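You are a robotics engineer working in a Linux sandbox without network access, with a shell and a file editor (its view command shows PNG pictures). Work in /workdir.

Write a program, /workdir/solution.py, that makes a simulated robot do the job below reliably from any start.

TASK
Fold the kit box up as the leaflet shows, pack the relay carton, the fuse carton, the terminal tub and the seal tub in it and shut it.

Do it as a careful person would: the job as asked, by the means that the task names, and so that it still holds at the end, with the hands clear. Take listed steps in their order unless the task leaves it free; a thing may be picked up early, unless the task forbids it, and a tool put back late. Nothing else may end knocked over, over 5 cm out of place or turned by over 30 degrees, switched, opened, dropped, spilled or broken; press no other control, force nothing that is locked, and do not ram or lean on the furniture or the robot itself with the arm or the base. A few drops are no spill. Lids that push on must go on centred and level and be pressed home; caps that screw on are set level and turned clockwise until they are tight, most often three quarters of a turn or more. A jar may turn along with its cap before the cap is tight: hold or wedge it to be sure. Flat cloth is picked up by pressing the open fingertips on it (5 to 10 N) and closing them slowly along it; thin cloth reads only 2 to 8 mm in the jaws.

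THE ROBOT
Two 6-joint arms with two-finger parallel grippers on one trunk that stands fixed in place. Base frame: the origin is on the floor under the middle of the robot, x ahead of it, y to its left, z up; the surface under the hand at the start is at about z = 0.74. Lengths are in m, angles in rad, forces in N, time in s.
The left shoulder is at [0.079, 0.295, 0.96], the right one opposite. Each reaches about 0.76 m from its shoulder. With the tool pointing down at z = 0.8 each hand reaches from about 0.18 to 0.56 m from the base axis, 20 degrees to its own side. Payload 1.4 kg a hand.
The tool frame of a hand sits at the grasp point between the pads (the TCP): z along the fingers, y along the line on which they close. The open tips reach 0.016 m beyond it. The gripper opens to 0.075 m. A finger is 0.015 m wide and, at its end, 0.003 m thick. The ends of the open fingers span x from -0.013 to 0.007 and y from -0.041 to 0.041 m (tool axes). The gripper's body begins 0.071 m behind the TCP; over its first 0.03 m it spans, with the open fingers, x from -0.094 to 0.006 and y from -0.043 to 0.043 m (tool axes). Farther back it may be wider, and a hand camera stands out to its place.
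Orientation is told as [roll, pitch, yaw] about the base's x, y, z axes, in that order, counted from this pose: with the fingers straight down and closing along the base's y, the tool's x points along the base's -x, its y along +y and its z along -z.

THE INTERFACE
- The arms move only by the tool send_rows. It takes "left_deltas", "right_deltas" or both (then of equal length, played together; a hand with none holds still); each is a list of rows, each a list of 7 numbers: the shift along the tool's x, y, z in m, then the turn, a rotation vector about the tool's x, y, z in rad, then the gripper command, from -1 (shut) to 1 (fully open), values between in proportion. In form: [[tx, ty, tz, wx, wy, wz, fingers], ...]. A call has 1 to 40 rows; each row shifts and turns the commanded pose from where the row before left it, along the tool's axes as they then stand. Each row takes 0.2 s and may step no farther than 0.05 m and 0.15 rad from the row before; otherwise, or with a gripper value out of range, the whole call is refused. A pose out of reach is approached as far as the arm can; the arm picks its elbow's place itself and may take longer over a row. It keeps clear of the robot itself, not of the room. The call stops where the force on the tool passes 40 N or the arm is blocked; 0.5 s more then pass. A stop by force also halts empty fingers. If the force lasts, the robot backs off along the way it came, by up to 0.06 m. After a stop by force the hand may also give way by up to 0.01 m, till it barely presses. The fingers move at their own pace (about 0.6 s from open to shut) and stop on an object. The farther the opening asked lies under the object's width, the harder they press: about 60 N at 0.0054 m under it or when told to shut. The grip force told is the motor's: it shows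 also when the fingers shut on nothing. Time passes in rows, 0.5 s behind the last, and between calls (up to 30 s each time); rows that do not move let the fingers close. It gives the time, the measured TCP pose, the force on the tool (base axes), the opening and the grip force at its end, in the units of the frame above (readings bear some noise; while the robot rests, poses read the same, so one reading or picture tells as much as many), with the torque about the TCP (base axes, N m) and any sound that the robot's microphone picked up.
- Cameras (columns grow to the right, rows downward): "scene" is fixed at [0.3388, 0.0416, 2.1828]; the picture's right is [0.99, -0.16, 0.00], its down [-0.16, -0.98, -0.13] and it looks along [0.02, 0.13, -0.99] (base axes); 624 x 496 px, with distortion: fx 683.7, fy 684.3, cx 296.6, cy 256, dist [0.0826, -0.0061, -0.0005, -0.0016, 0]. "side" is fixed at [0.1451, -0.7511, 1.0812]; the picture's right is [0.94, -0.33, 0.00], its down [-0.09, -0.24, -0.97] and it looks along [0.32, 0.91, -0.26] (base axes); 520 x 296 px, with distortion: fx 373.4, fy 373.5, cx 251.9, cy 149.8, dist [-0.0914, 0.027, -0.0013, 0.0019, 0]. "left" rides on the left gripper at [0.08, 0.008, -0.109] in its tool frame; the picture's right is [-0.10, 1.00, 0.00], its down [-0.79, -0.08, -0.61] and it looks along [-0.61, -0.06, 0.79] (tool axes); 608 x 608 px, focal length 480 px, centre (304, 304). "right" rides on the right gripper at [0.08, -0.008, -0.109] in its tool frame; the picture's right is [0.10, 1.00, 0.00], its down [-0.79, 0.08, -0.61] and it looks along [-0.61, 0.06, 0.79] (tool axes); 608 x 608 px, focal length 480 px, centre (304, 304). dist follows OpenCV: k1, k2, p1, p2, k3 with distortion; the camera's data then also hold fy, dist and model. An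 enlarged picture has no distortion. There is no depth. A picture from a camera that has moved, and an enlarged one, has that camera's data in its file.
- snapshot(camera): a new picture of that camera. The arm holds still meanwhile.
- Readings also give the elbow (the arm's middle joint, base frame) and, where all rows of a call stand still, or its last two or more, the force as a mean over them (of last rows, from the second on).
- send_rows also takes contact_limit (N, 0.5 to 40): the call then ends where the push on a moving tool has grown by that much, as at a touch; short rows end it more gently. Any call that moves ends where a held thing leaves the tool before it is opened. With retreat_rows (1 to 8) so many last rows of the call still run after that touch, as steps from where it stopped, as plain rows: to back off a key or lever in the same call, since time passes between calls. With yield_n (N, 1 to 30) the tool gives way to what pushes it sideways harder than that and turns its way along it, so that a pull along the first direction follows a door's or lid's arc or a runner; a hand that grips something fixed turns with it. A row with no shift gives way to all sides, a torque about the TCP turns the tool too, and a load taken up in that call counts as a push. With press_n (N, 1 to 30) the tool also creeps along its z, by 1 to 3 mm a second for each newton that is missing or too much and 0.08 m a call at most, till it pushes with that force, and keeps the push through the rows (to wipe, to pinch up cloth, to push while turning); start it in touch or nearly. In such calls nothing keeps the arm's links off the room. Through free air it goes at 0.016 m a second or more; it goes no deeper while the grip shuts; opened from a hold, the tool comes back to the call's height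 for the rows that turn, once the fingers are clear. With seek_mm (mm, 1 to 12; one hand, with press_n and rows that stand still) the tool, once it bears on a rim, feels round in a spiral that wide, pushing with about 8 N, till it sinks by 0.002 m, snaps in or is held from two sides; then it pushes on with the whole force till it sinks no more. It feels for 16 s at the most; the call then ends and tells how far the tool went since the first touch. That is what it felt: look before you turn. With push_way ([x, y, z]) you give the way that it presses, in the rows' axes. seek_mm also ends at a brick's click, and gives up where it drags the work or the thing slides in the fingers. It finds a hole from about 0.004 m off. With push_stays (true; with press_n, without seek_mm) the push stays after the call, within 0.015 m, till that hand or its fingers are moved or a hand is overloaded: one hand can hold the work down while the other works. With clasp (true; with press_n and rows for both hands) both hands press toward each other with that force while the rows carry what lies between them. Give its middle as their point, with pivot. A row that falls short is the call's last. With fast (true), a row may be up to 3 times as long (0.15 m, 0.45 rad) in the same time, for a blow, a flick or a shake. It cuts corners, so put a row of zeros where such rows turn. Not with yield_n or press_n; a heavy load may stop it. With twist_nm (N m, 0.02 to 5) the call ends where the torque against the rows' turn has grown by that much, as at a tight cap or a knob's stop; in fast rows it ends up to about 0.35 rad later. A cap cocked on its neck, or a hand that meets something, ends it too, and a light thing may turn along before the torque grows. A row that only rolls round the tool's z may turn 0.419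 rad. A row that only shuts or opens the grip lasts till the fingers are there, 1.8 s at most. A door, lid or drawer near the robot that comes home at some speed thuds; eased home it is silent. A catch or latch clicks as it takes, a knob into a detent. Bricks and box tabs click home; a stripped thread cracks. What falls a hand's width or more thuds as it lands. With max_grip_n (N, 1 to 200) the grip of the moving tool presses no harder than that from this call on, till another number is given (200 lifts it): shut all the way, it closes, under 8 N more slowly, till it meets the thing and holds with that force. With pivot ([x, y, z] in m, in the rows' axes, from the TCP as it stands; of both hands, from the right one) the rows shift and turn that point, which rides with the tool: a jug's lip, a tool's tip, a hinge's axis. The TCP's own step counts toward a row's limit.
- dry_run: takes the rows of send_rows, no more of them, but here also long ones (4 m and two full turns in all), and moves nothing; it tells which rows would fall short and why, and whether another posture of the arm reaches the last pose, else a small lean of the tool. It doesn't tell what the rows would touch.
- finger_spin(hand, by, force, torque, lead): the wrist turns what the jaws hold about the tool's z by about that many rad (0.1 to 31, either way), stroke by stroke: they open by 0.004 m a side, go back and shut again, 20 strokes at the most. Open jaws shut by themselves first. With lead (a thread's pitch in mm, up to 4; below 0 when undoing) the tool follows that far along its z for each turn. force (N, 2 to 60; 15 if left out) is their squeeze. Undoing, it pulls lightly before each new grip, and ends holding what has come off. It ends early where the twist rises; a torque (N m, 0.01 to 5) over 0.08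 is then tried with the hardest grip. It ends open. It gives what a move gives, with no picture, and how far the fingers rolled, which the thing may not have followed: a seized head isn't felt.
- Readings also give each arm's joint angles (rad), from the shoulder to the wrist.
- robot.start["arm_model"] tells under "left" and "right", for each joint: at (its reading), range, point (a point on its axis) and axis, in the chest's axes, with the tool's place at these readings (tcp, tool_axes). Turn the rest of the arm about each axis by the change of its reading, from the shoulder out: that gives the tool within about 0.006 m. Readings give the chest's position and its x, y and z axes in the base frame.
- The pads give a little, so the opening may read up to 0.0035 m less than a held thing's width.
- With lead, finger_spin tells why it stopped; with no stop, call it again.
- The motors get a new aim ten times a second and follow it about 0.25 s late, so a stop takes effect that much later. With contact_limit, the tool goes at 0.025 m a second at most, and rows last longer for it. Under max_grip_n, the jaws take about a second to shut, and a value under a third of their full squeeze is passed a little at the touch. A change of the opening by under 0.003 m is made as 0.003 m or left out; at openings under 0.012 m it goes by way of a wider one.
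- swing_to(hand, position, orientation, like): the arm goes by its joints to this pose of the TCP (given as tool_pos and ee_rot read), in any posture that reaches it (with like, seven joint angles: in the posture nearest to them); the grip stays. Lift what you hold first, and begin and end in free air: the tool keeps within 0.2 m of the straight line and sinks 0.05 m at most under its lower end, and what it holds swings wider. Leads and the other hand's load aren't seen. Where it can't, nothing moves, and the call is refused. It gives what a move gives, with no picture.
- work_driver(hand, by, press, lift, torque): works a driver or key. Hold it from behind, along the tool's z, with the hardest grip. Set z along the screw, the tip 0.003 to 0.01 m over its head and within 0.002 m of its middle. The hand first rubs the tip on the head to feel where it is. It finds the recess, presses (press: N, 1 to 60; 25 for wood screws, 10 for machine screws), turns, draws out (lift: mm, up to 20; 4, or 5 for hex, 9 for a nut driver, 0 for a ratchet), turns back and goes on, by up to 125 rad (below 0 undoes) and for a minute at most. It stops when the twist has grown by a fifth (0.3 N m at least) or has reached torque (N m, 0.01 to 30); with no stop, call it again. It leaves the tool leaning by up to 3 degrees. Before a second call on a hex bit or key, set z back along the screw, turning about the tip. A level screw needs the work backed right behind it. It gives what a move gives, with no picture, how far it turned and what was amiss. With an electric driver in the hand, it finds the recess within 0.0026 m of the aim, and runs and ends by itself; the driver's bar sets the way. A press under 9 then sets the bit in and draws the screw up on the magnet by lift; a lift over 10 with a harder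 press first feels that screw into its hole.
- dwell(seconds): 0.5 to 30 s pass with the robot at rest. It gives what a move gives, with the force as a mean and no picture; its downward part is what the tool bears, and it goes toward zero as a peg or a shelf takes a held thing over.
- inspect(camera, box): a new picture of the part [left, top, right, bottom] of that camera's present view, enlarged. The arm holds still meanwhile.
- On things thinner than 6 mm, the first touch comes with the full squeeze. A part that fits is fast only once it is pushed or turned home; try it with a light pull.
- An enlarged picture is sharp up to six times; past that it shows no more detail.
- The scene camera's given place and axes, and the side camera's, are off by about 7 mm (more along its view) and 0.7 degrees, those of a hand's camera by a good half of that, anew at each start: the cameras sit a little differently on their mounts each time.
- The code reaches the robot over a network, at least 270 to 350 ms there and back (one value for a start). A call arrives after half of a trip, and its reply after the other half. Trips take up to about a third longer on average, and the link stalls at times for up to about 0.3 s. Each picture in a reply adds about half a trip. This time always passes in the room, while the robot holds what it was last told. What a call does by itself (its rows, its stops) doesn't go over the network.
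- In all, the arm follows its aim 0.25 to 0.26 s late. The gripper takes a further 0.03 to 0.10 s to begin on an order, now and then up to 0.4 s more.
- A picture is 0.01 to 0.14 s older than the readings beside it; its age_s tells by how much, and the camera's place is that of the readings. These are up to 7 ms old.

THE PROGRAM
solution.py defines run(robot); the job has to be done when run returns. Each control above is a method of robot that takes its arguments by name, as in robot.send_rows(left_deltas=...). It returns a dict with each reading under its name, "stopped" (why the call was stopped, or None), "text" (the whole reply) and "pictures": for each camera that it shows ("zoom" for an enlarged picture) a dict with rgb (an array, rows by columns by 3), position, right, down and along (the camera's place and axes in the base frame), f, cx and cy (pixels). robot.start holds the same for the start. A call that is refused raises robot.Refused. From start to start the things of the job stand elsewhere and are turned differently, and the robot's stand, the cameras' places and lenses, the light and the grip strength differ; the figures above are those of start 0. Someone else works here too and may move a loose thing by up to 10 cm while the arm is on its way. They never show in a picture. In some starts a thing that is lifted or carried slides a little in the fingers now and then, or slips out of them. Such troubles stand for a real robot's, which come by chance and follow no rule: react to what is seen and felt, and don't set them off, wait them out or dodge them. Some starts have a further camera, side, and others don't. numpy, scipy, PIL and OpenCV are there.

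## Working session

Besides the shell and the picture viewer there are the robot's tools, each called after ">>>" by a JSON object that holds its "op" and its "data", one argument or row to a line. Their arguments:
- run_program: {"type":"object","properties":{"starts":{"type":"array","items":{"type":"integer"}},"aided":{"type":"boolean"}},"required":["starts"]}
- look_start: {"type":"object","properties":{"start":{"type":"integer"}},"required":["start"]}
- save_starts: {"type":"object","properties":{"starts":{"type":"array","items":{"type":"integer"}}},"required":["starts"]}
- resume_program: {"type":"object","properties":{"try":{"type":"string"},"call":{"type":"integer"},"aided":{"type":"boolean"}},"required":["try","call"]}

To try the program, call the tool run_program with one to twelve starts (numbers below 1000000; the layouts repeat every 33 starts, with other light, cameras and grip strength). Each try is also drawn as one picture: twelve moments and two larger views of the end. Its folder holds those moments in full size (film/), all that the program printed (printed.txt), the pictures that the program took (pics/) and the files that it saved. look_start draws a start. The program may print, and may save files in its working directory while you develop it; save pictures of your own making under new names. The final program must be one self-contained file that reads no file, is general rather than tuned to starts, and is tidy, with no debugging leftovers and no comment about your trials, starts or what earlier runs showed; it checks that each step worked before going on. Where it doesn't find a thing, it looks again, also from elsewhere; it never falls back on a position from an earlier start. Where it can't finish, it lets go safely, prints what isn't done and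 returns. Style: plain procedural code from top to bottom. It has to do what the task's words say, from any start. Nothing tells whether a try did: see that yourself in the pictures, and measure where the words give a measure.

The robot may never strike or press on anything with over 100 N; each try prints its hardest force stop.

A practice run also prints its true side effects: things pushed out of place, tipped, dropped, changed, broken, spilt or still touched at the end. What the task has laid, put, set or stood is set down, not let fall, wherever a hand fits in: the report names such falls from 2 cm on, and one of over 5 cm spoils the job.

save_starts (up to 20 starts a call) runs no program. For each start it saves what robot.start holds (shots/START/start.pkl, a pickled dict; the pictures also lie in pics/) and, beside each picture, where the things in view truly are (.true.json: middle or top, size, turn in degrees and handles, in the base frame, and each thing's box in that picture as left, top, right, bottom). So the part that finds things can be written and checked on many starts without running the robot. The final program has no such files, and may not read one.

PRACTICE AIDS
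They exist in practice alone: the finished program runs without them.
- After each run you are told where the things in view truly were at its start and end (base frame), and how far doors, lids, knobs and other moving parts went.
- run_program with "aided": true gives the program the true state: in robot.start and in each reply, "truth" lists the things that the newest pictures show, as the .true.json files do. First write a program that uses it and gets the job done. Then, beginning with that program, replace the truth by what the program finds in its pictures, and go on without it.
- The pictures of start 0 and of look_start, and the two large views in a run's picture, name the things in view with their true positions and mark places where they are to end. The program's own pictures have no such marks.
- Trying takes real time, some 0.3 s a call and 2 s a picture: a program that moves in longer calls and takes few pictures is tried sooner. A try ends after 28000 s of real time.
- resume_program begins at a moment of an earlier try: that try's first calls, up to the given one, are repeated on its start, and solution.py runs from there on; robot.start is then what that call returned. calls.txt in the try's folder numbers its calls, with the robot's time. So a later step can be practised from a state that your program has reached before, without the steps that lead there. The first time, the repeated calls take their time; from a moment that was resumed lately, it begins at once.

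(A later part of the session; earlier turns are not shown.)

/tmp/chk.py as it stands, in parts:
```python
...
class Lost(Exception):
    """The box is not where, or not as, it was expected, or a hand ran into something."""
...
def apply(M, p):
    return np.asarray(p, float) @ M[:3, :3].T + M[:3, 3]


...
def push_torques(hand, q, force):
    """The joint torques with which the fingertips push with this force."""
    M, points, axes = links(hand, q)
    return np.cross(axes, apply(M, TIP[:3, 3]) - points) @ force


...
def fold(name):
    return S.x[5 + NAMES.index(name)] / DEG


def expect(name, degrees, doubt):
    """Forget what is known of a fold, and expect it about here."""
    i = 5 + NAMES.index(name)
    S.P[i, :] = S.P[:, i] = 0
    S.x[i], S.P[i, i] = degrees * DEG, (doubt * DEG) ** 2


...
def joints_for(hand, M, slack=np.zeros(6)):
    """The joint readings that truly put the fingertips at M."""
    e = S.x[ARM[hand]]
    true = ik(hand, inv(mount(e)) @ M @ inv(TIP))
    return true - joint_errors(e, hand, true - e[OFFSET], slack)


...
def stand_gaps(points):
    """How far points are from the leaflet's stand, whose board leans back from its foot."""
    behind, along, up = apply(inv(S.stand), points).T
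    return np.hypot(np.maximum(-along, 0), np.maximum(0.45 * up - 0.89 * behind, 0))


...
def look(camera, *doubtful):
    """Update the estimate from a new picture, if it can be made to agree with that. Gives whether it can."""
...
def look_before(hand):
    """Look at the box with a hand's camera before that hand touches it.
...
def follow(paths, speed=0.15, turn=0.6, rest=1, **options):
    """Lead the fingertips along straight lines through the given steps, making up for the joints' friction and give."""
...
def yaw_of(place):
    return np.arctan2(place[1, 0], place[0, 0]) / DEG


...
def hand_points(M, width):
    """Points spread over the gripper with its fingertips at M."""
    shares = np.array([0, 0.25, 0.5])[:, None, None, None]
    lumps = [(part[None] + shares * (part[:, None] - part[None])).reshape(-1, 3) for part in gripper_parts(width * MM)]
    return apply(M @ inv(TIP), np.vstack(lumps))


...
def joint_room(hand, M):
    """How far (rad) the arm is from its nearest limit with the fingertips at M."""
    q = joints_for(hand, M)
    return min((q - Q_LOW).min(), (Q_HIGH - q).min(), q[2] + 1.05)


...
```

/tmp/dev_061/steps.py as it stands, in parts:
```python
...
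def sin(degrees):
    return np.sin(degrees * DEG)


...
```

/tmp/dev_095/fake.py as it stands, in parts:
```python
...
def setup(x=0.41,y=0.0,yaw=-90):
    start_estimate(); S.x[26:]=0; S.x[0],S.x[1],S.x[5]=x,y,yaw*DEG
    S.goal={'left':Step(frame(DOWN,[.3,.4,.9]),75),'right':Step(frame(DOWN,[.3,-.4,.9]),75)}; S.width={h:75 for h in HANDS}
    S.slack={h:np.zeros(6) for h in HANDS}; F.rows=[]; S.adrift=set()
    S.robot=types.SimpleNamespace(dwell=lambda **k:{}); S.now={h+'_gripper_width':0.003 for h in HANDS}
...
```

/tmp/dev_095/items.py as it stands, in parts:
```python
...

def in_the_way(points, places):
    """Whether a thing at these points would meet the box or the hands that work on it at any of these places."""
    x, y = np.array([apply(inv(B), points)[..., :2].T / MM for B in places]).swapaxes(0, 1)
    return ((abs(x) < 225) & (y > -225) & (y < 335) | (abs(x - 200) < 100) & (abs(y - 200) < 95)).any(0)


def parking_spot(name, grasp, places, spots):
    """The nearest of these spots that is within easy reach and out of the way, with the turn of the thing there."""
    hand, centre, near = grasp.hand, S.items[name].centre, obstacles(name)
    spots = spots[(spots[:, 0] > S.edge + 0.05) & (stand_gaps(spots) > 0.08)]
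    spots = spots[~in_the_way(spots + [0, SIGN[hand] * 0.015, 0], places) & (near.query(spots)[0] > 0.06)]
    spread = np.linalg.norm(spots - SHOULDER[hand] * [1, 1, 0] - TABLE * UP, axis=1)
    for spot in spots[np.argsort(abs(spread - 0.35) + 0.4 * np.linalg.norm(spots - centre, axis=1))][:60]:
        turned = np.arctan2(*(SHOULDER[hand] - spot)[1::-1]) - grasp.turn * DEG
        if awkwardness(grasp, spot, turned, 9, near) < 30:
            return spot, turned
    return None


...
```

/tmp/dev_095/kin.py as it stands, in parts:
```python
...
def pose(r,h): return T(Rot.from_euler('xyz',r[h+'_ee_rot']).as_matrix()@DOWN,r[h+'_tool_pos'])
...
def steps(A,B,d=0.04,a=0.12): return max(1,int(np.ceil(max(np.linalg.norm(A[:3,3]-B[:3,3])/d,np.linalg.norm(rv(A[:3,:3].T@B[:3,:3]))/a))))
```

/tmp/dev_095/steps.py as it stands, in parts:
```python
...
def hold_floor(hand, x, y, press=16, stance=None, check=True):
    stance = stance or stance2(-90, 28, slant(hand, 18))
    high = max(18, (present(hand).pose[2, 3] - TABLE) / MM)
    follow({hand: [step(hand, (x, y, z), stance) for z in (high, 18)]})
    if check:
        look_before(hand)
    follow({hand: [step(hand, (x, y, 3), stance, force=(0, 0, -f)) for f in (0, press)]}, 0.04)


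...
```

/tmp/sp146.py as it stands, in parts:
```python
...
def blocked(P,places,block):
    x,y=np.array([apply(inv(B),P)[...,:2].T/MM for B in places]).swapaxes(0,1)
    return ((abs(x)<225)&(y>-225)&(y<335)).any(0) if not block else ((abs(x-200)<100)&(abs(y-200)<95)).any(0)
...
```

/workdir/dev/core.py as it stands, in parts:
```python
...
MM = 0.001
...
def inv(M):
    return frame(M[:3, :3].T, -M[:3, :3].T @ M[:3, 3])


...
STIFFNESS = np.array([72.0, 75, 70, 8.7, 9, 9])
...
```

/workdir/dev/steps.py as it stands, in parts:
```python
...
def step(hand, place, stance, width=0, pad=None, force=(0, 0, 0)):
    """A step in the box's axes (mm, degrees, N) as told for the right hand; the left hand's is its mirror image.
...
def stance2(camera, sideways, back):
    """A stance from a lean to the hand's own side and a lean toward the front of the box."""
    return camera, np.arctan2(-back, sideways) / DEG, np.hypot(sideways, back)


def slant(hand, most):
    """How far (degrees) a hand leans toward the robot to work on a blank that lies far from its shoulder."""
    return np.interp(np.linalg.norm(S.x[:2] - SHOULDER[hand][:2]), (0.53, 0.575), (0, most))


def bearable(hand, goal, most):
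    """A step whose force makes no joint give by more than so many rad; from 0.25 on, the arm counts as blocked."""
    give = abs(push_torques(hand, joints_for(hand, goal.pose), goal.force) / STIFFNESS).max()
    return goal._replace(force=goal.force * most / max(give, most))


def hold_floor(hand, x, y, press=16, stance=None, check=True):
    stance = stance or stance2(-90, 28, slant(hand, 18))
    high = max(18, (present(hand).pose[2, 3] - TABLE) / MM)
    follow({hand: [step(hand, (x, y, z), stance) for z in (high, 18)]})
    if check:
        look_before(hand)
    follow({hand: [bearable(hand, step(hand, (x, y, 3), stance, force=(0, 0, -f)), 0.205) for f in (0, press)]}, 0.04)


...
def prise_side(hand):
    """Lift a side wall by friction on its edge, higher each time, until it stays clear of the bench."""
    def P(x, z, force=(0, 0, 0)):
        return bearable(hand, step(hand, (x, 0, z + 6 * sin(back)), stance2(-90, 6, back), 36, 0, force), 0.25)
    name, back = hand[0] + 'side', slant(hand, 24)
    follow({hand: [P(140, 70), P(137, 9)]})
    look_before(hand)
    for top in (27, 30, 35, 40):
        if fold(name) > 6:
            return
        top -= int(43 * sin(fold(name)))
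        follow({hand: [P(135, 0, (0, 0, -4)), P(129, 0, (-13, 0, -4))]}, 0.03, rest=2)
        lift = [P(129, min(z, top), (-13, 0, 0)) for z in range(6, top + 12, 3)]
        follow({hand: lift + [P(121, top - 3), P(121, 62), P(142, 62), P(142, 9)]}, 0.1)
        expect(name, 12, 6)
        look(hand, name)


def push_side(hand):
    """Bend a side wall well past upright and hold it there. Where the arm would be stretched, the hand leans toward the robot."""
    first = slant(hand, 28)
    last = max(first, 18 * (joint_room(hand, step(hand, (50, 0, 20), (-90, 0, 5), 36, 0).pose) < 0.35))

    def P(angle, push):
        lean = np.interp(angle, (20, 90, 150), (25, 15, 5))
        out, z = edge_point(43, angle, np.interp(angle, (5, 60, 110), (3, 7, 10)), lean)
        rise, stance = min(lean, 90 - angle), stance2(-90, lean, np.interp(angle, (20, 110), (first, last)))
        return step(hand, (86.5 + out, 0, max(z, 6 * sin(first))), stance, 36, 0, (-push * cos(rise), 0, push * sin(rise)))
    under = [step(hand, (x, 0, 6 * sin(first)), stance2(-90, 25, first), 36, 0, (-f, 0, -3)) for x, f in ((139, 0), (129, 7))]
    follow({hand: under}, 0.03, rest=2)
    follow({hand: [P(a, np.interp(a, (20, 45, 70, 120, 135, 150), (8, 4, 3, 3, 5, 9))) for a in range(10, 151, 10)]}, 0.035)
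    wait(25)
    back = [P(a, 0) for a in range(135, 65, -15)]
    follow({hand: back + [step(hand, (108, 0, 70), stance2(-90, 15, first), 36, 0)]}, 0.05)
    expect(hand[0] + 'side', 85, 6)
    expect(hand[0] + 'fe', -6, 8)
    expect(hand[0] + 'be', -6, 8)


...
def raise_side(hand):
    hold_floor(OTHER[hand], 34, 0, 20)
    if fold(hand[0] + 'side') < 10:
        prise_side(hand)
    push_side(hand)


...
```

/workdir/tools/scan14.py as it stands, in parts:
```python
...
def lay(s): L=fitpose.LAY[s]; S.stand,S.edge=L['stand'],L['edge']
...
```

```bash
cd /workdir && python - <<'E'
import re
p='dev/items.py'; s=open(p).read()
a=s.index('def in_the_way'); b=s.index('def parking_spot')
s=s[:a]+'''def in_the_way(points, places):
    """Whether a thing at these points would meet the box or the hands that work on it at any of these places."""
    met = False
    for B in places:
        x, y = apply(inv(B), points)[..., :2].T / MM
        met = met | (abs(x) < 225) & (y > -225) & (y < 335)
        if abs(yaw_of(B) + 90) < 9:  # where the box faces ahead, a hand reaches under its lid from the right
            met = met | (abs(x - 200) < 100) & (abs(y - 200) < 95)
    return met


'''+s[b:]
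open(p,'w').write(s)
p='dev/steps.py'; s=open(p).read()
s=s.replace('''    stance = stance or stance2(-90, 28, slant(hand, 18))
    high''','''    """Press the floor of the box to the bench; a stretched arm presses less, or it would give too far."""
    if not stance:
        stance, press = stance2(-90, 28, slant(hand, 6)), press - slant(hand, press / 4)
    high''')
s=s.replace("follow({hand: [bearable(hand, step(hand, (x, y, 3), stance, force=(0, 0, -f)), 0.205) for f in (0, press)]}, 0.04)","follow({hand: [step(hand, (x, y, 3), stance, force=(0, 0, -f)) for f in (0, press)]}, 0.04)")
s=s.replace('''def bearable(hand, goal, most):
    """A step whose force makes no joint give by more than so many rad; from 0.25 on, the arm counts as blocked."""
    give = abs(push_torques(hand, joints_for(hand, goal.pose), goal.force) / STIFFNESS).max()
    return goal._replace(force=goal.force * most / max(give, most))''','''def bearable(hand, goal):
    """A step whose force makes no joint give by more than 0.25 rad, lest the arm count as blocked."""
    give = abs(push_torques(hand, joints_for(hand, goal.pose), goal.force) / STIFFNESS).max()
    return goal._replace(force=goal.force * 0.25 / max(give, 0.25))''')
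s=s.replace("36, 0, force), 0.25)","36, 0, force))")
open(p,'w').write(s)
E
python tools/scan14.py 14 2>&1 | tail -20; cp /tmp/solution_dev.py solution.py
```

```text
== sides
14 [ 365. -212.  -94.] j | stand | body | blank 57
== le
14 [ 355. -222. -114.] j | stand | body | blank 78
== re
14 [ 405. -195. -112.] j l:hold_floor -0.40 l:turn_ears -0.40 | stand l:hold_floor 20 l:turn_ears 20 | body | blank 35
== raise
14 [ 433. -189.  -95.] j | stand l:raise_front 19 | body | blank 24
== front
14 [ 433. -189.  -95.] j | stand | body | blank 24
== lid
14 [ 323. -171.  -95.] j | stand | body | blank 26
== wings
14 [328. -48. -88.] j | stand | body | blank 0
== flap
14 [ 365. -143.  -93.] j | stand | body | blank 0
== shut
14 [ 365. -143.  -93.] j | stand | body | blank 0
```

>>> {"op": "resume_program", "data": {
  "try": "097_start179",
  "call": 193,
  "aided": true
}}

```text
start 179: the program ran to its end; ended at 727 s after 89 calls; force stops 0; side effects: none; picture: runs/099_start179/film.png
truly, at the start (base frame, m): kit box middle [0.354, -0.181, 0.741], turned -135.0 degrees; relay carton middle [0.291, 0.042, 0.755], turned -63.0 degrees; kit box inside top [0.355, -0.182, 0.743], turned -135.0 degrees; fuse carton middle [0.31, 0.263, 0.75], turned 76.0 degrees; terminal tub middle [0.287, -0.4, 0.753], turned 173.0 degrees; seal tub middle [0.253, -0.337, 0.751], turned -109.0 degrees; kit box right side middle [0.278, -0.258, 0.741], turned to 0.0 degrees (shut 90.0, open 0.0); kit box right back ear middle [0.341, -0.319, 0.741], turned to 0.0 degrees (shut 90.0, open 0.0); kit box inner wall middle [0.256, -0.084, 0.741], turned to 0.0 degrees (shut 90.0, open 0.0); kit box left front ear middle [0.365, -0.04, 0.741], turned to -0.0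 degrees (shut 90.0, open 0.0); kit box wall top middle [0.273, -0.101, 0.741], turned to -0.0 degrees (shut 90.0, open 0.0); kit box front wall middle [0.291, -0.119, 0.741], turned to -0.0 degrees (shut 90.0, open 0.0); kit box right front ear middle [0.214, -0.194, 0.741], turned to -0.0 degrees (shut 90.0, open 0.0); kit box right lid wing middle [0.409, -0.372, 0.741], turned to 0.0 degrees (shut 90.0, open 0.0); kit box back wall middle [0.417, -0.243, 0.741], turned to -0.0 degrees (shut 90.0, open 0.0); kit box left side middle [0.43, -0.104, 0.741], turned to 0.0 degrees (shut 90.0, open 0.0)
truly, at the end (base frame, m): kit box middle [0.376, -0.213, 0.742], turned -93.0 degrees; relay carton middle [0.401, 0.345, 0.755], turned 9.0 degrees; kit box inside top [0.377, -0.213, 0.743], turned -93.0 degrees; fuse carton middle [0.31, 0.263, 0.75], turned 76.0 degrees; terminal tub middle [0.383, -0.619, 0.753], turned -140.0 degrees; seal tub middle [0.311, -0.587, 0.751], turned 136.0 degrees; kit box right front ear middle [0.28, -0.298, 0.763], turned to -4.7 degrees (shut 90.0, open 0.0); kit box inner wall middle [0.238, -0.205, 0.742], turned to -0.0 degrees (shut 90.0, open 0.0); kit box wall top middle [0.263, -0.206, 0.742], turned to -0.0 degrees (shut 90.0, open 0.0); kit box front wall middle [0.288, -0.208, 0.742], turned to 0.0 degrees (shut 90.0, open 0.0); kit box right side middle [0.37, -0.302, 0.763], turned to 84.5 degrees (shut 90.0, open 0.0); kit box left front ear middle [0.292, -0.1, 0.742], turned to 0.0 degrees (shut 90.0, open 0.0); kit box right back ear middle [0.458, -0.309, 0.763], turned to -4.6 degrees (shut 90.0, open 0.0); kit box left side middle [0.382, -0.105, 0.742], turned to 0.0 degrees (shut 90.0, open 0.0); kit box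 back wall middle [0.464, -0.219, 0.742], turned to 0.0 degrees (shut 90.0, open 0.0); kit box left back ear middle [0.47, -0.111, 0.742], turned to 0.4 degrees (shut 90.0, open 0.0)
truly, parts that move: kit box right side turns from 90 (shut) to 0 (open) degrees: 0 at the start, -0.1 to 141.8 on the way, 84.5 at the end; kit box right back ear turns from 90 (shut) to 0 (open) degrees: 0 at the start, -16.5 to 0 on the way, -4.6 at the end; kit box inner wall turns from 90 (shut) to 0 (open) degrees: 0 at the start, 0 to 0 on the way, -0 at the end; kit box left front ear turns from 90 (shut) to 0 (open) degrees: -0 at the start, -0 to 0.1 on the way, 0 at the end; kit box wall top turns from 90 (shut) to 0 (open) degrees: -0 at the start, -0 to -0 on the way, -0 at the end; kit box front wall turns from 90 (shut) to 0 (open) degrees: -0 at the start, -0 to -0 on the way, 0 at the end; kit box right front ear turns from 90 (shut) to 0 (open) degrees: -0 at the start, -16.5 to 0.1 on the way, -4.7 at the end; kit box right lid wing turns from 90 (shut) to 0 (open) degrees: 0 at the start, 0 to 0 on the way, 0 at the end
UNFINISHED raising the left wall did not work
```

```bash
cd /workdir && cut -c1-200 runs/099_start179/log.txt | sed -E 's/\(3[0-9]+ -2[0-9]+ 74[12] y-93 t0\)//' | head -62; grep -B3 -A8 "prise_side L" runs/093_start154/log.txt | cut -c1-150 | head -30
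```

```text
[193] FROM /workdir/runs/097_start179/ck_make_ready.pkl
[193] BEGIN raising the right wall  |   t404 real 2
[194] hold_floor L[-35.3  -2.5  19.2] e[-1.3 -2.5  1.2] F[0 0 2] w0 |  
[195] look left True fit 0.76 n438 r6 c0 [0.3 0.8 0.7] box [ 368.5 -212.4] -93.2  
[196] hold_floor L[-36.9  -5.7  -0.5] e[-2.9 -5.7 -3.5] F[ 0  2 18] w0 |  
[197] prise_side R[119.3  -1.6   7.9] e[ 0.2 -1.6 -3. ] F[0 0 2] w36 |  
[198] look right True fit 0.93 n337 r5 c0 [-0.7  0.1 -0.1] box [ 368.3 -212.5] -93.2  
[199] prise_side R[105.2  -1.6   3.2] e[-5.9 -1.6  1.3] F[15  0  7] w37 |  
[200] prise_side R[122.5  -0.8  10. ] e[-1.6 -0.8 -0.9] F[-1  1  0] w36 | rside=9 
[201] look right True fit 0.91 n317 r5 c0 [-0.1 -0.1 -0.1] box [ 368.3 -212.5] -93.2  rside=8/9
[202] push_side R[107.2   0.6  10.6] e[-5.5  0.6  3. ] F[7 0 4] w36 | rside=10 
[203] push_side R[46.  -0.2 21.5] e[ 5.3 -0.2  0.6] F[ 5 -2 10] w36 | rside=138 rfe=-6 rbe=-6 
[204] wait  | rside=142 rfe=-16 rbe=-16  t455 real 82
[205] push_side R[92.  -0.2 72.4] e[ 1.4 -0.2 -2.2] F[ 1  1 -2] w36 | rside=84 rfe=-5 rbe=-5 
[206] lift_hand L[-32.6  -2.4  85.4] e[ 1.5 -2.6  0.4] F[-1 -2 -2] w0 | rside=84 rfe=-5 rbe=-5 
[207] travel L[-171.1  -15.9   83. ] e[-1.1 -0.9 -2. ] F[ 1  2 -1] w0 | rside=84 rfe=-5 rbe=-5 
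[208] lift_hand R[91.8 -1.8 81.3] e[ 1.2 -1.8 -3.7] F[ 0  0 -1] w36 | rside=84 rfe=-5 rbe=-5 
[209] travel R[173.7  -1.5  82.7] e[ 3.7 -1.5 -2.3] F[-1 -3  0] w0 | rside=84 rfe=-5 rbe=-5 
[210] look scene True fit 0.88 n647 r19 c0 box [ 368.6 -212.1] -93.2  rside=85/84 rfe=-5/-5 rbe=-2/-5
[210] BEGIN raising the left wall  | rside=84 rfe=-5 rbe=-5  t466 real 96
[211] hold_floor R[33.6 -1.8 16.1] e[-0.4 -1.8 -1.9] F[1 0 2] w0 | rside=84 rfe=-5 rbe=-5 
[212] look right True fit 0.88 n584 r5 c0 [ 1.  -0.4 -0.6] box [ 368.6 -211.7] -93.1  rside=85/84 rfe=-5/-5 rbe=-2/-5
[213] hold_floor R[35.7 -2.1  0.7] e[ 1.7 -2.1 -2.3] F[ 0 -1 26] w0 | rside=84 rfe=-5 rbe=-5 
[214] prise_side L[-117.4    1.1   12. ] e[ 1.7  1.5 -1.3] F[0 0 1] w36 | rside=84 rfe=-5 rbe=-5 
[215] look left True fit 0.89 n327 r6 c0 [ 0.7 -0.2  0.4] box [ 368.7 -211.7] -93.1  rside=85/84 rfe=-5/-5 rbe=-2/-5
[216] prise_side L[-106.1   -2.1    7.2] e[ 5.  -1.7  2.9] F[-19  -3   6] w37 | rside=84 rfe=-5 rbe=-5 
[217] prise_side L[-124.6   -1.6   12.2] e[-0.5 -1.2 -1.1] F[1 1 1] w36 | rside=84 rfe=-5 rbe=-5 
[218] look left True fit 0.88 n306 r5 c0 [-0.1 -0.6 -0.6] box [ 368.8 -211.8] -93.1  rside=85/84 rfe=-5/-5 rbe=-2/-5
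[219] prise_side L[-105.8   -5.3    6.5] e[ 5.3 -4.9  2.3] F[-19  -4   6] w37 | rside=84 rfe=-5 rbe=-5 
[220] prise_side L[-121.4   -4.8   12.6] e[ 2.7 -4.4 -0.7] F[0 0 1] w36 | rside=84 rfe=-5 rbe=-5 
[221] look left True fit 0.88 n314 r5 c0 [-1.6  1.1 -0.1] box [ 368.8 -211.9] -93.2  rside=85/84 rfe=-5/-5 rbe=-2/-5
[222] prise_side L[-107.    -6.4    7.1] e[ 4.1 -6.   2.9] F[-19  -3   5] w37 | rside=84 rfe=-5 rbe=-5 
[223] prise_side L[-121.2   -4.7   12. ] e[ 2.9 -4.3 -1.2] F[-2 -4  1] w36 | rside=84 rfe=-5 rbe=-5 
[224] look left True fit 0.89 n322 r5 c0 [ 0.8 -1.1  0.1] box [ 368.9 -212. ] -93.2  rside=85/84 rfe=-5/-5 rbe=-2/-5
[225] prise_side L[-105.8   -7.7    6.7] e[ 5.3 -7.3  2.5] F[-19  -4   7] w37 | rside=84 rfe=-5 rbe=-5 
[226] prise_side L[-121.6   -7.2   12.6] e[ 2.5 -6.8 -0.7] F[0 0 2] w36 | rside=84 rfe=-5 rbe=-5 
[227] look left True fit 0.89 n319 r5 c0 [-0.5  0.3  0.4] box [ 368.9 -212.1] -93.2  rside=85/84 rfe=-5/-5 rbe=-2/-5
[228] push_side L[-110.9   -9.1   12.5] e[ 1.7 -7.2  2.3] F[-12  -3   8] w36 | rside=84 rfe=-5 rbe=-5 
[229] push_side L[-26.8 -19.2   8.3] e[ 13.9 -18.8 -12.5] F[-6 -3  5] w36 | rside=84 rfe=-5 rbe=-5 
[230] wait  | rside=84 rfe=-5 rbe=-5  t548 real 219
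[231] push_side L[-91.1  -5.7  68.8] e[-0.5 -4.6 -5.7] F[ 0  0 -2] w36 | rside=84 rfe=-5 rbe=-5 
[232] lift_hand L[-90.2  -4.8  79.6] e[ 0.4 -3.7 -5.4] F[ 0 -1 -2] w36 | rside=84 rfe=-5 rbe=-5 
[233] travel L[-169.7  -18.4   82.9] e[ 0.3 -3.4 -2.1] F[-2 -4  0] w0 | rside=84 rfe=-5 rbe=-5 
[234] lift_hand R[33.5 -1.5 83.3] e[-0.1 -1.2 -1.7] F[ 0  2 -2] w0 | rside=84 rfe=-5 rbe=-5 
[235] travel R[173.2  -2.7  84.4] e[ 3.2 -2.7 -0.6] F[-1 -4  1] w0 | rside=84 rfe=-5 rbe=-5 
[236] look scene True fit 0.89 n652 r40 c0 box [ 369.  -212.8] -93.3  rside=85/84 lside=12/0 rfe=-5/-5 lfe=-4/0 rbe=-2/-5 lbe=-4/0
[236] BEGIN raising the left wall  | rside=84 rfe=-5 rbe=-5  t560 real 238
[237] hold_floor R[34.  -4.2 13. ] e[ 0.  -4.2 -5. ] F[1 0 1] w0 | rside=84 rfe=-5 rbe=-5 
[238] look right True fit 0.90 n575 r5 c97 [ 1.2  0.2 -0.6] box [ 369.1 -212.5] -93.3  rside=84/84 lside=11/0 rfe=-5/-5 lfe=-4/0 rbe=-2/-5 lbe=-3/0
[239] hold_floor R[36.2 -3.7  0.5] e[ 2.2 -3.7 -2.5] F[ 0 -1 23] w0 | rside=84 rfe=-5 rbe=-5 
[240] push_side L[-86.3 -13.6  21. ] e[ 26.3 -11.7  10.9] F[-3 -2  1] w36 | rside=84 rfe=-5 rbe=-5 
[241] push_side L[-26.4 -17.7   8.5] e[ 14.4 -17.3 -12.3] F[-6 -3  4] w36 | rside=84 rfe=-5 rbe=-5 
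[242] wait  | rside=84 rfe=-5 rbe=-5  t604 real 312
[243] push_side L[-89.3  -5.7  69.7] e[ 1.3 -4.6 -4.8] F[ 2  0 -2] w36 | rside=84 rfe=-5 rbe=-5 
[244] lift_hand L[-89.2  -4.9  80.9] e[ 1.4 -3.8 -4.1] F[ 0  0 -2] w36 | rside=84 rfe=-5 rbe=-5 
[245] travel L[-170.2  -18.    84.8] e[-0.2 -3.  -0.2] F[-1 -4  0] w0 | rside=84 rfe=-5 rbe=-5 
[246] lift_hand R[33.4 -0.9 84.5] e[-0.6 -0.9 -0.5] F[-1  1 -2] w0 | rside=84 rfe=-5 rbe=-5 
[247] travel R[172.1   1.7  81. ] e[ 2.1  1.7 -4. ] F[-1 -1  0] w0 | rside=84 rfe=-5 rbe=-5 
[248] look scene True fit 0.89 n650 r20 c0 box [ 369.7 -212. ] -93.3  rside=84/84 lside=11/0 rfe=-5/-5 lfe=-4/0 rbe=-3/-5 lbe=-4/0
[248] BEGIN raising the left wall  | rside=84 rfe=-5 rbe=-5  t616 real 332
[249] hold_floor R[34.  -1.  16.9] e[ 0.  -1.  -1.1] F[0 0 1] w0 | rside=84 rfe=-5 rbe=-5 
[250] look right True fit 0.83 n592 r5 c0 [-0.2 -0.6  0.6] box [ 368.6 -212.9] -93.2  rside=85/84 rfe=-5/-5 rbe=-3/-5
[192] hold_floor R[35.4 -1.  16.8] e[ 1.4 -1.  -1.2] F[0 0 2] w0 | rside=86 rfe=-9 rbe=-9 (377 -144 742 y-105 t0)
[193] look right True fit 0.92 n578 r5 c0 [ 0.3 -0.6 -1.4] box [ 367.4 -140. ] -104.6 (377 -144 742 y-105 t0) rside=85/86 rfe=-8/-9 rbe=-8/-9
[194] hold_floor R[37.7 -3.2  1.8] e[ 3.7 -3.2 -1.2] F[ 2  1 26] w0 | rside=86 rfe=-9 rbe=-9 (377 -143 741 y-105 t0)
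[195] prise_side L[-116.2   -3.    12. ] e[ 2.9 -3.   1.1] F[-1 -1  1] w36 | rside=86 rfe=-9 rbe=-9 (377 -143 741 y-105 t0)
[196] look left True fit 0.87 n383 r6 c0 [-1.  -0.   0.6] box [ 367.4 -140.1] -104.6 (377 -143 741 y-105 t0) rside=85/86 rfe=-8/-9 rbe=-8/-9
[197] prise_side L[-105.6   -3.2    4. ] e[ 5.5 -3.2  2.1] F[-17  -6   5] w37 | rside=86 rfe=-9 rbe=-9 (377 -143 741 y-105 t0)
[198] prise_side L[-122.1   -1.8   11.6] e[ 2.  -1.8  0.7] F[3 5 0] w36 | rside=86 lside=6 rfe=-9 rbe=-9 (377 -144 741 y-105 t0)
[199] look left True fit 0.89 n352 r6 c0 [ 0.6 -1.2 -0.2] box [ 367.5 -140.1] -104.6 (377 -144 741 y-105 t0) rside=85/86 lside=7/6 rfe=-8/-9 rbe=-8/-9
[200] push_side L[-109.4    1.3   10.2] e[3.3 1.3 2.5] F[-8 -4  4] w36 | rside=86 lside=6 rfe=-9 rbe=-9 (377 -144 741 y-105 t0)
[201] push_side L[-42.3   1.1  26.5] e[-1.5  1.3  5.7] F[-8 -3 10] w36 | rside=86 lside=139 rfe=-9 lfe=-9 rbe=-9 lbe=-9 (377 -144 741 y-105 t0)
[202] wait  | rside=86 lside=145 rfe=-9 lfe=-24 rbe=-9 lbe=-24 (377 -144 741 y-105 t0) t436 real 868
[203] push_side L[-90.9  -0.8  76.7] e[-0.3 -0.8  2. ] F[-2 -6 -1] w36 | rside=86 lside=86 rfe=-9 lfe=-11 rbe=-9 lbe=-11 (377 -144 741 y-105 t0)
[204] lift_hand L[-92.   -2.7  84.6] e[-1.4 -2.7 -0.4] F[ 0 -2 -2] w36 | rside=86 lside=86 rfe=-9 lfe=-11 rbe=-9 lbe=-11 (377 -144 741 y-105 t0)
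[205] travel L[-169.6   -2.1   82.5] e[ 0.4 -2.1 -2.5] F[2 6 0] w0 | rside=86 lside=86 rfe=-9 lfe=-11 rbe=-9 lbe=-11 (377 -144 741 y-105 t0)
[206] lift_hand R[33.7 -0.7 84.2] e[-0.3 -0.6 -0.8] F[ 1 -1 -1] w0 | rside=86 lside=86 rfe=-9 lfe=-11 rbe=-9 lbe=-11 (377 -144 742 y-105 t0)
```

```bash
cd /workdir && cat > /tmp/p14.py <<'E'
import sys; sys.path.insert(0,'/workdir/dev'); sys.path.insert(0,'/workdir/tools')
from scan14 import *
np.set_printoptions(precision=2,suppress=True,linewidth=190)
def t(tag,h,st):
    q=ik(h,st.pose@inv(TIP)); print(tag,'q3 %.2f'%q[2],'room %.2f'%joint_room(h,st.pose),'gap %.0f'%(1000*stand_gaps(hand_points(st.pose,st.width)).min()),'give',push_torques(h,q,st.force)/STIFFNESS)
for pl in ((0.372,-0.212,-93.5),(0.365,-0.2,-94),(0.375,-0.14,-104.6)):
  setup(*pl); lay(14); print(pl)
  for y in (0,-45):
    for out,back in ((6,0),(6,8),(6,14),(6,24),(14,0),(14,8),(20,0),(20,6)):
        t('prise y%d out%d back%d'%(y,out,back),'left',step('left',(129,y,0),stance2(-90,out,back),36,0,(-13,0,0)))
    for back in (0,8,14): t(' under y%d back%d'%(y,back),'left',step('left',(139,y,0),stance2(-90,25,back),36,0,(-7,0,0)))
    for back in (18,28): t(' end y%d back%d'%(y,back),'left',step('left',(50,y,20),stance2(-90,5,back),36,0,(-4,0,-8)))
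E
python /tmp/p14.py
```

```text
(0.372, -0.212, -93.5)
prise y0 out6 back0 q3 -0.94 room 0.11 gap 11 give [-0.06 -0.03 -0.04 -0.26  0.19 -0.06]
prise y0 out6 back8 q3 -0.58 room 0.47 gap 12 give [-0.06 -0.03 -0.04 -0.27  0.18 -0.06]
prise y0 out6 back14 q3 -0.40 room 0.65 gap 20 give [-0.06 -0.03 -0.05 -0.28  0.18 -0.06]
prise y0 out6 back24 q3 -0.17 room 0.88 gap 37 give [-0.06 -0.03 -0.05 -0.29  0.18 -0.06]
prise y0 out14 back0 q3 -0.60 room 0.45 gap 1 give [-0.06 -0.02 -0.04 -0.24  0.18 -0.06]
prise y0 out14 back8 q3 -0.35 room 0.70 gap 0 give [-0.06 -0.03 -0.04 -0.26  0.18 -0.06]
prise y0 out20 back0 q3 -0.44 room 0.61 gap 0 give [-0.06 -0.02 -0.04 -0.23  0.17 -0.06]
prise y0 out20 back6 q3 -0.26 room 0.79 gap 0 give [-0.06 -0.02 -0.04 -0.24  0.17 -0.06]
 under y0 back0 q3 -0.28 room 0.77 gap 0 give [-0.03 -0.01 -0.02 -0.11  0.09 -0.03]
 under y0 back8 q3 -0.07 room 0.98 gap 0 give [-0.03 -0.01 -0.02 -0.12  0.09 -0.03]
 under y0 back14 q3 0.06 room 1.11 gap 4 give [-0.03 -0.01 -0.03 -0.12  0.09 -0.03]
 end y0 back18 q3 -1.33 room -0.28 gap 97 give [-0.02  0.05  0.02 -0.06  0.05 -0.02]
 end y0 back28 q3 -0.70 room 0.35 gap 107 give [-0.02  0.05  0.02 -0.04  0.07 -0.02]
prise y-45 out6 back0 q3 -0.52 room 0.53 gap 30 give [-0.05 -0.03 -0.05 -0.28  0.17 -0.06]
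prise y-45 out6 back8 q3 -0.31 room 0.74 gap 44 give [-0.05 -0.03 -0.05 -0.29  0.17 -0.06]
prise y-45 out6 back14 q3 -0.17 room 0.88 gap 55 give [-0.05 -0.03 -0.05 -0.3   0.17 -0.06]
prise y-45 out6 back24 q3 0.01 room 1.00 gap 74 give [-0.05 -0.03 -0.06 -0.31  0.16 -0.06]
prise y-45 out14 back0 q3 -0.30 room 0.75 gap 23 give [-0.05 -0.03 -0.05 -0.26  0.17 -0.06]
prise y-45 out14 back8 q3 -0.11 room 0.94 gap 38 give [-0.05 -0.03 -0.05 -0.27  0.17 -0.06]
prise y-45 out20 back0 q3 -0.16 room 0.89 gap 19 give [-0.05 -0.03 -0.05 -0.25  0.16 -0.06]
prise y-45 out20 back6 q3 -0.03 room 1.02 gap 30 give [-0.05 -0.03 -0.05 -0.26  0.16 -0.06]
 under y-45 back0 q3 -0.02 room 1.03 gap 18 give [-0.03 -0.01 -0.02 -0.12  0.08 -0.03]
 under y-45 back8 q3 0.14 room 1.19 gap 32 give [-0.03 -0.01 -0.03 -0.13  0.08 -0.03]
 under y-45 back14 q3 0.25 room 1.17 gap 44 give [-0.03 -0.01 -0.03 -0.13  0.08 -0.03]
 end y-45 back18 q3 -0.72 room 0.33 gap 118 give [-0.02  0.05  0.02 -0.06  0.05 -0.02]
 end y-45 back28 q3 -0.47 room 0.58 gap 133 give [-0.02  0.05  0.02 -0.04  0.07 -0.02]
(0.365, -0.2, -94)
prise y0 out6 back0 q3 -0.74 room 0.31 gap 1 give [-0.06 -0.03 -0.04 -0.26  0.19 -0.06]
prise y0 out6 back8 q3 -0.46 room 0.59 gap 8 give [-0.06 -0.03 -0.04 -0.27  0.19 -0.06]
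prise y0 out6 back14 q3 -0.29 room 0.76 gap 19 give [-0.06 -0.03 -0.05 -0.28  0.18 -0.06]
prise y0 out6 back24 q3 -0.07 room 0.98 gap 38 give [-0.06 -0.03 -0.05 -0.28  0.18 -0.06]
prise y0 out14 back0 q3 -0.48 room 0.57 gap 0 give [-0.06 -0.02 -0.04 -0.24  0.18 -0.06]
prise y0 out14 back8 q3 -0.25 room 0.80 gap 2 give [-0.06 -0.02 -0.05 -0.25  0.18 -0.06]
prise y0 out20 back0 q3 -0.34 room 0.71 gap 0 give [-0.06 -0.02 -0.04 -0.23  0.18 -0.06]
prise y0 out20 back6 q3 -0.18 room 0.87 gap 0 give [-0.06 -0.02 -0.04 -0.23  0.17 -0.06]
 under y0 back0 q3 -0.19 room 0.86 gap 0 give [-0.03 -0.01 -0.02 -0.11  0.09 -0.03]
 under y0 back8 q3 0.00 room 1.05 gap 0 give [-0.03 -0.01 -0.02 -0.12  0.09 -0.03]
 under y0 back14 q3 0.13 room 1.18 gap 10 give [-0.03 -0.01 -0.03 -0.12  0.09 -0.03]
 end y0 back18 q3 -0.88 room 0.17 gap 90 give [-0.02  0.05  0.02 -0.06  0.05 -0.02]
 end y0 back28 q3 -0.54 room 0.51 gap 101 give [-0.02  0.05  0.02 -0.04  0.07 -0.02]
prise y-45 out6 back0 q3 -0.40 room 0.65 gap 31 give [-0.05 -0.03 -0.05 -0.27  0.18 -0.06]
prise y-45 out6 back8 q3 -0.21 room 0.84 gap 46 give [-0.05 -0.03 -0.05 -0.29  0.17 -0.06]
prise y-45 out6 back14 q3 -0.08 room 0.97 gap 58 give [-0.05 -0.03 -0.06 -0.3   0.17 -0.06]
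prise y-45 out6 back24 q3 0.09 room 1.00 gap 78 give [-0.05 -0.03 -0.06 -0.3   0.17 -0.06]
prise y-45 out14 back0 q3 -0.20 room 0.85 gap 26 give [-0.05 -0.03 -0.05 -0.26  0.17 -0.06]
prise y-45 out14 back8 q3 -0.03 room 1.02 gap 42 give [-0.05 -0.03 -0.05 -0.27  0.17 -0.06]
prise y-45 out20 back0 q3 -0.08 room 0.97 gap 25 give [-0.05 -0.02 -0.05 -0.24  0.16 -0.06]
prise y-45 out20 back6 q3 0.05 room 1.10 gap 36 give [-0.05 -0.03 -0.05 -0.25  0.16 -0.06]
 under y-45 back0 q3 0.05 room 1.10 gap 24 give [-0.03 -0.01 -0.02 -0.12  0.09 -0.03]
 under y-45 back8 q3 0.21 room 1.21 gap 39 give [-0.03 -0.01 -0.03 -0.13  0.09 -0.03]
 under y-45 back14 q3 0.32 room 1.16 gap 50 give [-0.03 -0.01 -0.03 -0.13  0.09 -0.03]
 end y-45 back18 q3 -0.56 room 0.49 gap 114 give [-0.02  0.05  0.02 -0.06  0.05 -0.02]
 end y-45 back28 q3 -0.34 room 0.71 gap 129 give [-0.02  0.05  0.02 -0.04  0.07 -0.02]
(0.375, -0.14, -104.6)
prise y0 out6 back0 q3 -0.65 room 0.40 gap 0 give [-0.08 -0.02 -0.03 -0.16  0.23 -0.06]
prise y0 out6 back8 q3 -0.34 room 0.71 gap 0 give [-0.08 -0.02 -0.03 -0.17  0.23 -0.06]
prise y0 out6 back14 q3 -0.16 room 0.89 gap 0 give [-0.08 -0.02 -0.03 -0.18  0.23 -0.06]
prise y0 out6 back24 q3 0.10 room 1.15 gap 10 give [-0.07 -0.02 -0.04 -0.18  0.23 -0.06]
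prise y0 out14 back0 q3 -0.51 room 0.54 gap 0 give [-0.08 -0.01 -0.02 -0.14  0.23 -0.06]
prise y0 out14 back8 q3 -0.23 room 0.82 gap 0 give [-0.08 -0.01 -0.03 -0.15  0.23 -0.06]
prise y0 out20 back0 q3 -0.42 room 0.63 gap 0 give [-0.08 -0.01 -0.02 -0.13  0.22 -0.06]
prise y0 out20 back6 q3 -0.21 room 0.84 gap 0 give [-0.08 -0.01 -0.02 -0.13  0.22 -0.06]
 under y0 back0 q3 -0.34 room 0.71 gap 0 give [-0.04 -0.01 -0.01 -0.06  0.12 -0.03]
 under y0 back8 q3 -0.08 room 0.97 gap 0 give [-0.04 -0.01 -0.01 -0.06  0.12 -0.03]
 under y0 back14 q3 0.08 room 1.13 gap 0 give [-0.04 -0.01 -0.01 -0.06  0.12 -0.03]
 end y0 back18 q3 -0.40 room 0.65 gap 39 give [-0.02  0.05  0.02 -0.03  0.06 -0.02]
 end y0 back28 q3 -0.13 room 0.92 gap 52 give [-0.02  0.05  0.02 -0.    0.08 -0.02]
prise y-45 out6 back0 q3 -0.28 room 0.71 gap 1 give [-0.07 -0.02 -0.03 -0.18  0.23 -0.06]
prise y-45 out6 back8 q3 -0.06 room 0.93 gap 17 give [-0.07 -0.02 -0.04 -0.19  0.23 -0.06]
prise y-45 out6 back14 q3 0.09 room 1.10 gap 29 give [-0.07 -0.02 -0.04 -0.19  0.23 -0.06]
prise y-45 out6 back24 q3 0.31 room 1.17 gap 49 give [-0.07 -0.02 -0.04 -0.2   0.22 -0.06]
prise y-45 out14 back0 q3 -0.17 room 0.83 gap 0 give [-0.07 -0.02 -0.03 -0.16  0.22 -0.06]
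prise y-45 out14 back8 q3 0.05 room 1.05 gap 13 give [-0.07 -0.02 -0.03 -0.17  0.22 -0.06]
prise y-45 out20 back0 q3 -0.09 room 0.90 gap 0 give [-0.07 -0.01 -0.03 -0.14  0.22 -0.06]
prise y-45 out20 back6 q3 0.07 room 1.08 gap 6 give [-0.07 -0.01 -0.03 -0.15  0.22 -0.06]
 under y-45 back0 q3 -0.03 room 0.97 gap 0 give [-0.04 -0.01 -0.01 -0.06  0.11 -0.03]
 under y-45 back8 q3 0.18 room 1.18 gap 7 give [-0.04 -0.01 -0.01 -0.07  0.11 -0.03]
 under y-45 back14 q3 0.32 room 1.16 gap 18 give [-0.04 -0.01 -0.02 -0.07  0.11 -0.03]
 end y-45 back18 q3 -0.14 room 0.91 gap 65 give [-0.02  0.04  0.02 -0.04  0.06 -0.02]
 end y-45 back28 q3 0.08 room 1.00 gap 82 give [-0.02  0.04  0.02 -0.01  0.08 -0.02]
```

```bash
cd /workdir && sed -n 290,305p dev/core.py; sed -n 616,703p dev/core.py; sed -n 1,15p dev/core.py; sed -n 24,34p dev/core.py
```

```text
def fold(name):
    return S.x[5 + NAMES.index(name)] / DEG


def expect(name, degrees, doubt):
    """Forget what is known of a fold, and expect it about here."""
    i = 5 + NAMES.index(name)
    S.P[i, :] = S.P[:, i] = 0
    S.x[i], S.P[i, i] = degrees * DEG, (doubt * DEG) ** 2


def box_may_have_moved(shift, turn):
    for i, doubt in ((0, shift), (1, shift), (5, turn)):
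        S.P[i, i] += doubt ** 2


def evidence(camera, picture):
    """Lines of sight past the box: the eye, their ends, whether they show card or bench, and the area (mm2) of each."""
    C = camera_pose(camera, picture, S.x)
    _, red, blue, light = hues(camera, picture)
    pixel = picture['f'] * MM / np.linalg.norm(S.x[:3] - C[:3, 3])
    stride, free = int(3 * pixel) + 1, ~hands_mask(camera, picture, C)
    card, bench = (cv2.erode((mask & free).astype(np.uint8), np.ones((int(5 * pixel) | 1,) * 2))[::stride, ::stride] > 0
                   for mask in (on_box(picture, C, card_mask(red - 0.06, blue + 0.1, light)), bench_mask(red, blue, light)))
    v, u = np.nonzero(card | bench)
    rays = np.c_[(np.c_[u, v] * stride + 0.5 - [picture['cx'], picture['cy']]) / picture['f'], np.ones(len(u))] @ C[:3, :3].T
    ends = C[:3, 3] + rays * (TABLE - C[2, 3]) / np.minimum(rays[:, 2:], -0.01)
    near = (np.linalg.norm(ends - S.x[:3], axis=1) < 0.45) & (stand_gaps(ends) > 0.01) & (ends[:, 0] > S.edge - 0.1)
    return C[:3, 3], ends[near], card[v, u][near], (stride / pixel) ** 2


def contradiction(x, eye, ends, card, area):
    """The area (mm2) that shows card where an estimate has bench, or bench where it has card."""
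    F, aside = panel_frames(box_pose(x), x[FOLDS]), rz(x[5]) @ [0.0012, 0.0012, 0]
    one, other = (np.isfinite(first_hit(F, eye, ends + d)) != card for d in (aside, -aside))
    return area * (one & other).sum()


def guess_folds(names, sights):
    """Try each of these folds at all angles, and expect it where the picture contradicts it least."""
    for name in names * min(len(names), 2):
        costs = {}
        for degrees in (fold(name), *range(0, 121, 8)):
            x = S.x.copy()
            x[5 + NAMES.index(name)] = degrees * DEG
            costs[degrees] = contradiction(x, *sights) + 2 * abs(degrees - fold(name))
        expect(name, min(costs, key=costs.get), 6)


def leapt(camera, before):
    """Whether the estimate has moved a hand farther than a calibrated hand can be off."""
    return S.calibrated.get(camera, False) and apart(tool(camera, before), tool(camera))[0] > 0.015


def look(camera, *doubtful):
    """Update the estimate from a new picture, if it can be made to agree with that. Gives whether it can."""
    picture = take_close(apply(box_pose(), [0, 0.05, 0]), 0.24) if camera == 'scene' else take(camera)
    x, P = S.x.copy(), S.P.copy()
    for wary in (1, 2):
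        if absorb(camera, picture, wary) and not leapt(camera, x) and contradiction(S.x, *evidence(camera, picture)) < 150 * wary:
            return True
        S.x, S.P = x.copy(), P.copy()
        if wary == 1:
            guess_folds(doubtful, evidence(camera, picture))
            S.P[FOLDS, FOLDS] += np.diag(np.where(abs(S.x[FOLDS]) > 5 * DEG, 3 * DEG, 0) ** 2)
            box_may_have_moved(0.005, 0.04)
            if camera in ARM:
                S.P[ARM[camera], ARM[camera]][WANDER, WANDER] += np.eye(6) * 0.006 ** 2
    return False


def look_before(hand):
    """Look at the box with a hand's camera before that hand touches it.

    After a vain look the box is found afresh from above. If that leads the hand to the same spot, every fold is
    doubted; and if the picture still tells nothing, the view from above has to do.
    """
    again = apart(tip(hand), S.vain_spot)[0] < 0.01
    if not look(hand, *NAMES[1:] * int(again)) and not again:
        S.vain_spot = tip(hand)
        raise Lost('the box is not as expected')


def search_box(turn):
    """Search the whole bench for the box as it is folded, turned by up to so many degrees from where it was."""
    half, picture = 95, take('scene')
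    _, red, blue, light = hues('scene', picture)
    votes = plan_view('scene', picture, card_mask(red, blue, light) * 1.0 - ((red < -0.12) & (light > 0.4)))
    votes[stand_gaps(PLAN.reshape(-1, 3)).reshape(votes.shape) == 0] = 0
    eye, best = np.array(picture['position']), (-np.inf,)
    for yaw in S.x[5] + np.arange(-turn, turn, 3) * DEG:
        shape = np.zeros((2 * half + 1,) * 2, np.float32)
        for F, outline in zip(panel_frames(frame(rz(yaw), S.x[:3]), S.x[FOLDS]), OUTLINES):
            points = apply(F, np.c_[outline, np.zeros(len(outline))]) - eye
            shadow = eye + points * (TABLE - eye[2]) / points[:, 2:] - S.x[:3]
            cv2.fillPoly(shape, [(shadow[:, :2] / CELL + half).round().astype(np.int32)], 1)
        shape = 2 * shape - cv2.dilate(shape, np.ones((11, 11)))
        _, score, _, where = cv2.minMaxLoc(cv2.matchTemplate(votes, shape / abs(shape).sum(), cv2.TM_CCORR))
        best = max(best, (score, *PLAN[where[1] + half, where[0] + half, :2], wrap(yaw)))
    for i, value, doubt in zip((0, 1, 5), best[1:], (0.02, 0.02, 0.1)):
        S.P[i, :] = S.P[:, i] = 0
        S.x[i], S.P[i, i] = value, doubt ** 2


"""Fold the kit box as the leaflet shows, pack the two cartons and the two tubs in it, and shut it.

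A model of the blank is fitted to the cameras' pictures. That tells where the box is, how far each crease is folded and
where the fingertips truly are. Card springs back, so each crease is bent well past the angle at which it is to stay.
"""
import collections
import contextlib
import re
import types
import cv2
import numpy as np
from scipy.ndimage import map_coordinates
from scipy.spatial import cKDTree
from scipy.spatial.transform import Rotation



class Unfinished(Exception):
    """A step could not be done."""


class Lost(Exception):
    """The box is not where, or not as, it was expected, or a hand ran into something."""


# ---------------------------------------------------------------- poses
```

```bash
cd /workdir && python - <<'E'
p='dev/steps.py'; s=open(p).read()
def rep(a,b):
    global s
    assert s.count(a)==1,a
    s=s.replace(a,b)
rep('''    """How far (degrees) a hand leans toward the robot to work on a blank that lies far from its shoulder."""''',
    '''    """A share of the most (degrees or mm) by which a hand leans or keeps toward the robot where the blank is far for it."""''')
rep('''        return bearable(hand, step(hand, (x, 0, z + 6 * sin(back)), stance2(-90, 6, back), 36, 0, force))
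    name, back = hand[0] + 'side', slant(hand, 24)
    follow({hand: [P(140, 70), P(137, 9)]})
    look_before(hand)
''','''        return bearable(hand, step(hand, (x, y, z), (-90, 0, 6), 36, 0, force))
    name, y = hand[0] + 'side', -slant(hand, 45)
    follow({hand: [P(140, 70), P(137, 9)]})
    if fold(name) > 3:
        expect(name, fold(name), 8)
    look_before(hand)
''')
rep('''        expect(name, 12, 6)
        look(hand, name)
''','''        expect(name, 12, 6)
        look(hand, name)
    if fold(name) < 3:
        raise Lost('the side wall lies flat')
''')
rep('''    first = slant(hand, 28)
    last = max(first, 18 * (joint_room(hand, step(hand, (50, 0, 20), (-90, 0, 5), 36, 0).pose) < 0.35))
''','''    y, first = -slant(hand, 45), slant(hand, 5)
    last = first + 18 * (joint_room(hand, step(hand, (50, 0, 20), (-90, 0, 5), 36, 0).pose) < 0.35)
''')
rep("(86.5 + out, 0, max(z, 6 * sin(first)))","(86.5 + out, y, max(z, 0))")
rep("step(hand, (x, 0, 6 * sin(first)), stance2(-90, 25, first)","step(hand, (x, y, 0), stance2(-90, 25, first)")
rep("step(hand, (108, 0, 70), stance2(-90, 15, first), 36, 0)","step(hand, (108, y, 70), stance2(-90, 15, first), 36, 0)")
rep("    if fold(hand[0] + 'side') < 10:\n","    if fold(hand[0] + 'side') < 20:\n")
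open(p,'w').write(s)
E
diff <(sed -n '/^def prise_side/,/^def turn_ear(/p' /tmp/dev_093/steps.py) <(sed -n '/^def prise_side/,/^def turn_ear(/p' dev/steps.py); python tools/scan14.py 14 22 2>&1 | head -9
```

```text
4,5c4,5
<         return step(hand, (x, 0, z), (-90, 0, 6), 36, 0, force)
<     name = hand[0] + 'side'
---
>         return bearable(hand, step(hand, (x, y, z), (-90, 0, 6), 36, 0, force))
>     name, y = hand[0] + 'side', -slant(hand, 45)
6a7,8
>     if fold(name) > 3:
>         expect(name, fold(name), 8)
16a19,20
>     if fold(name) < 3:
>         raise Lost('the side wall lies flat')
21c25,26
<     stretched = joint_room(hand, step(hand, (50, 0, 20), (-90, 0, 5), 36, 0).pose) < 0.35
---
>     y, first = -slant(hand, 45), slant(hand, 5)
>     last = first + 18 * (joint_room(hand, step(hand, (50, 0, 20), (-90, 0, 5), 36, 0).pose) < 0.35)
26,28c31,34
<         rise, stance = min(lean, 90 - angle), stance2(-90, lean, stretched * np.interp(angle, (20, 110), (0, 18)))
<         return step(hand, (86.5 + out, 0, max(z, 0)), stance, 36, 0, (-push * cos(rise), 0, push * sin(rise)))
<     follow({hand: [step(hand, (x, 0, 0), (-90, 0, 25), 36, 0, (-f, 0, -3)) for x, f in ((139, 0), (129, 7))]}, 0.03, rest=2)
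---
>         rise, stance = min(lean, 90 - angle), stance2(-90, lean, np.interp(angle, (20, 110), (first, last)))
>         return step(hand, (86.5 + out, y, max(z, 0)), stance, 36, 0, (-push * cos(rise), 0, push * sin(rise)))
>     under = [step(hand, (x, y, 0), stance2(-90, 25, first), 36, 0, (-f, 0, -3)) for x, f in ((139, 0), (129, 7))]
>     follow({hand: under}, 0.03, rest=2)
32c38
<     follow({hand: back + [step(hand, (108, 0, 70), (-90, 0, 15), 36, 0)]}, 0.05)
---
>     follow({hand: back + [step(hand, (108, y, 70), stance2(-90, 15, first), 36, 0)]}, 0.05)
== sides
14 [ 365. -212.  -94.] j | stand | body l:push_side 10 | blank 57
22 [ 381. -137. -103.] j | stand | body | blank 21
== le
14 [ 355. -222. -114.] j | stand | body | blank 78
22 [ 381. -137. -103.] j | stand | body | blank 21
== re
14 [ 405. -195. -112.] j l:hold_floor -0.40 l:turn_ears -0.40 | stand l:hold_floor 20 l:turn_ears 20 | body | blank 35
22 [ 381. -137. -103.] j | stand | body r:turn_ear 9 | blank 21
```

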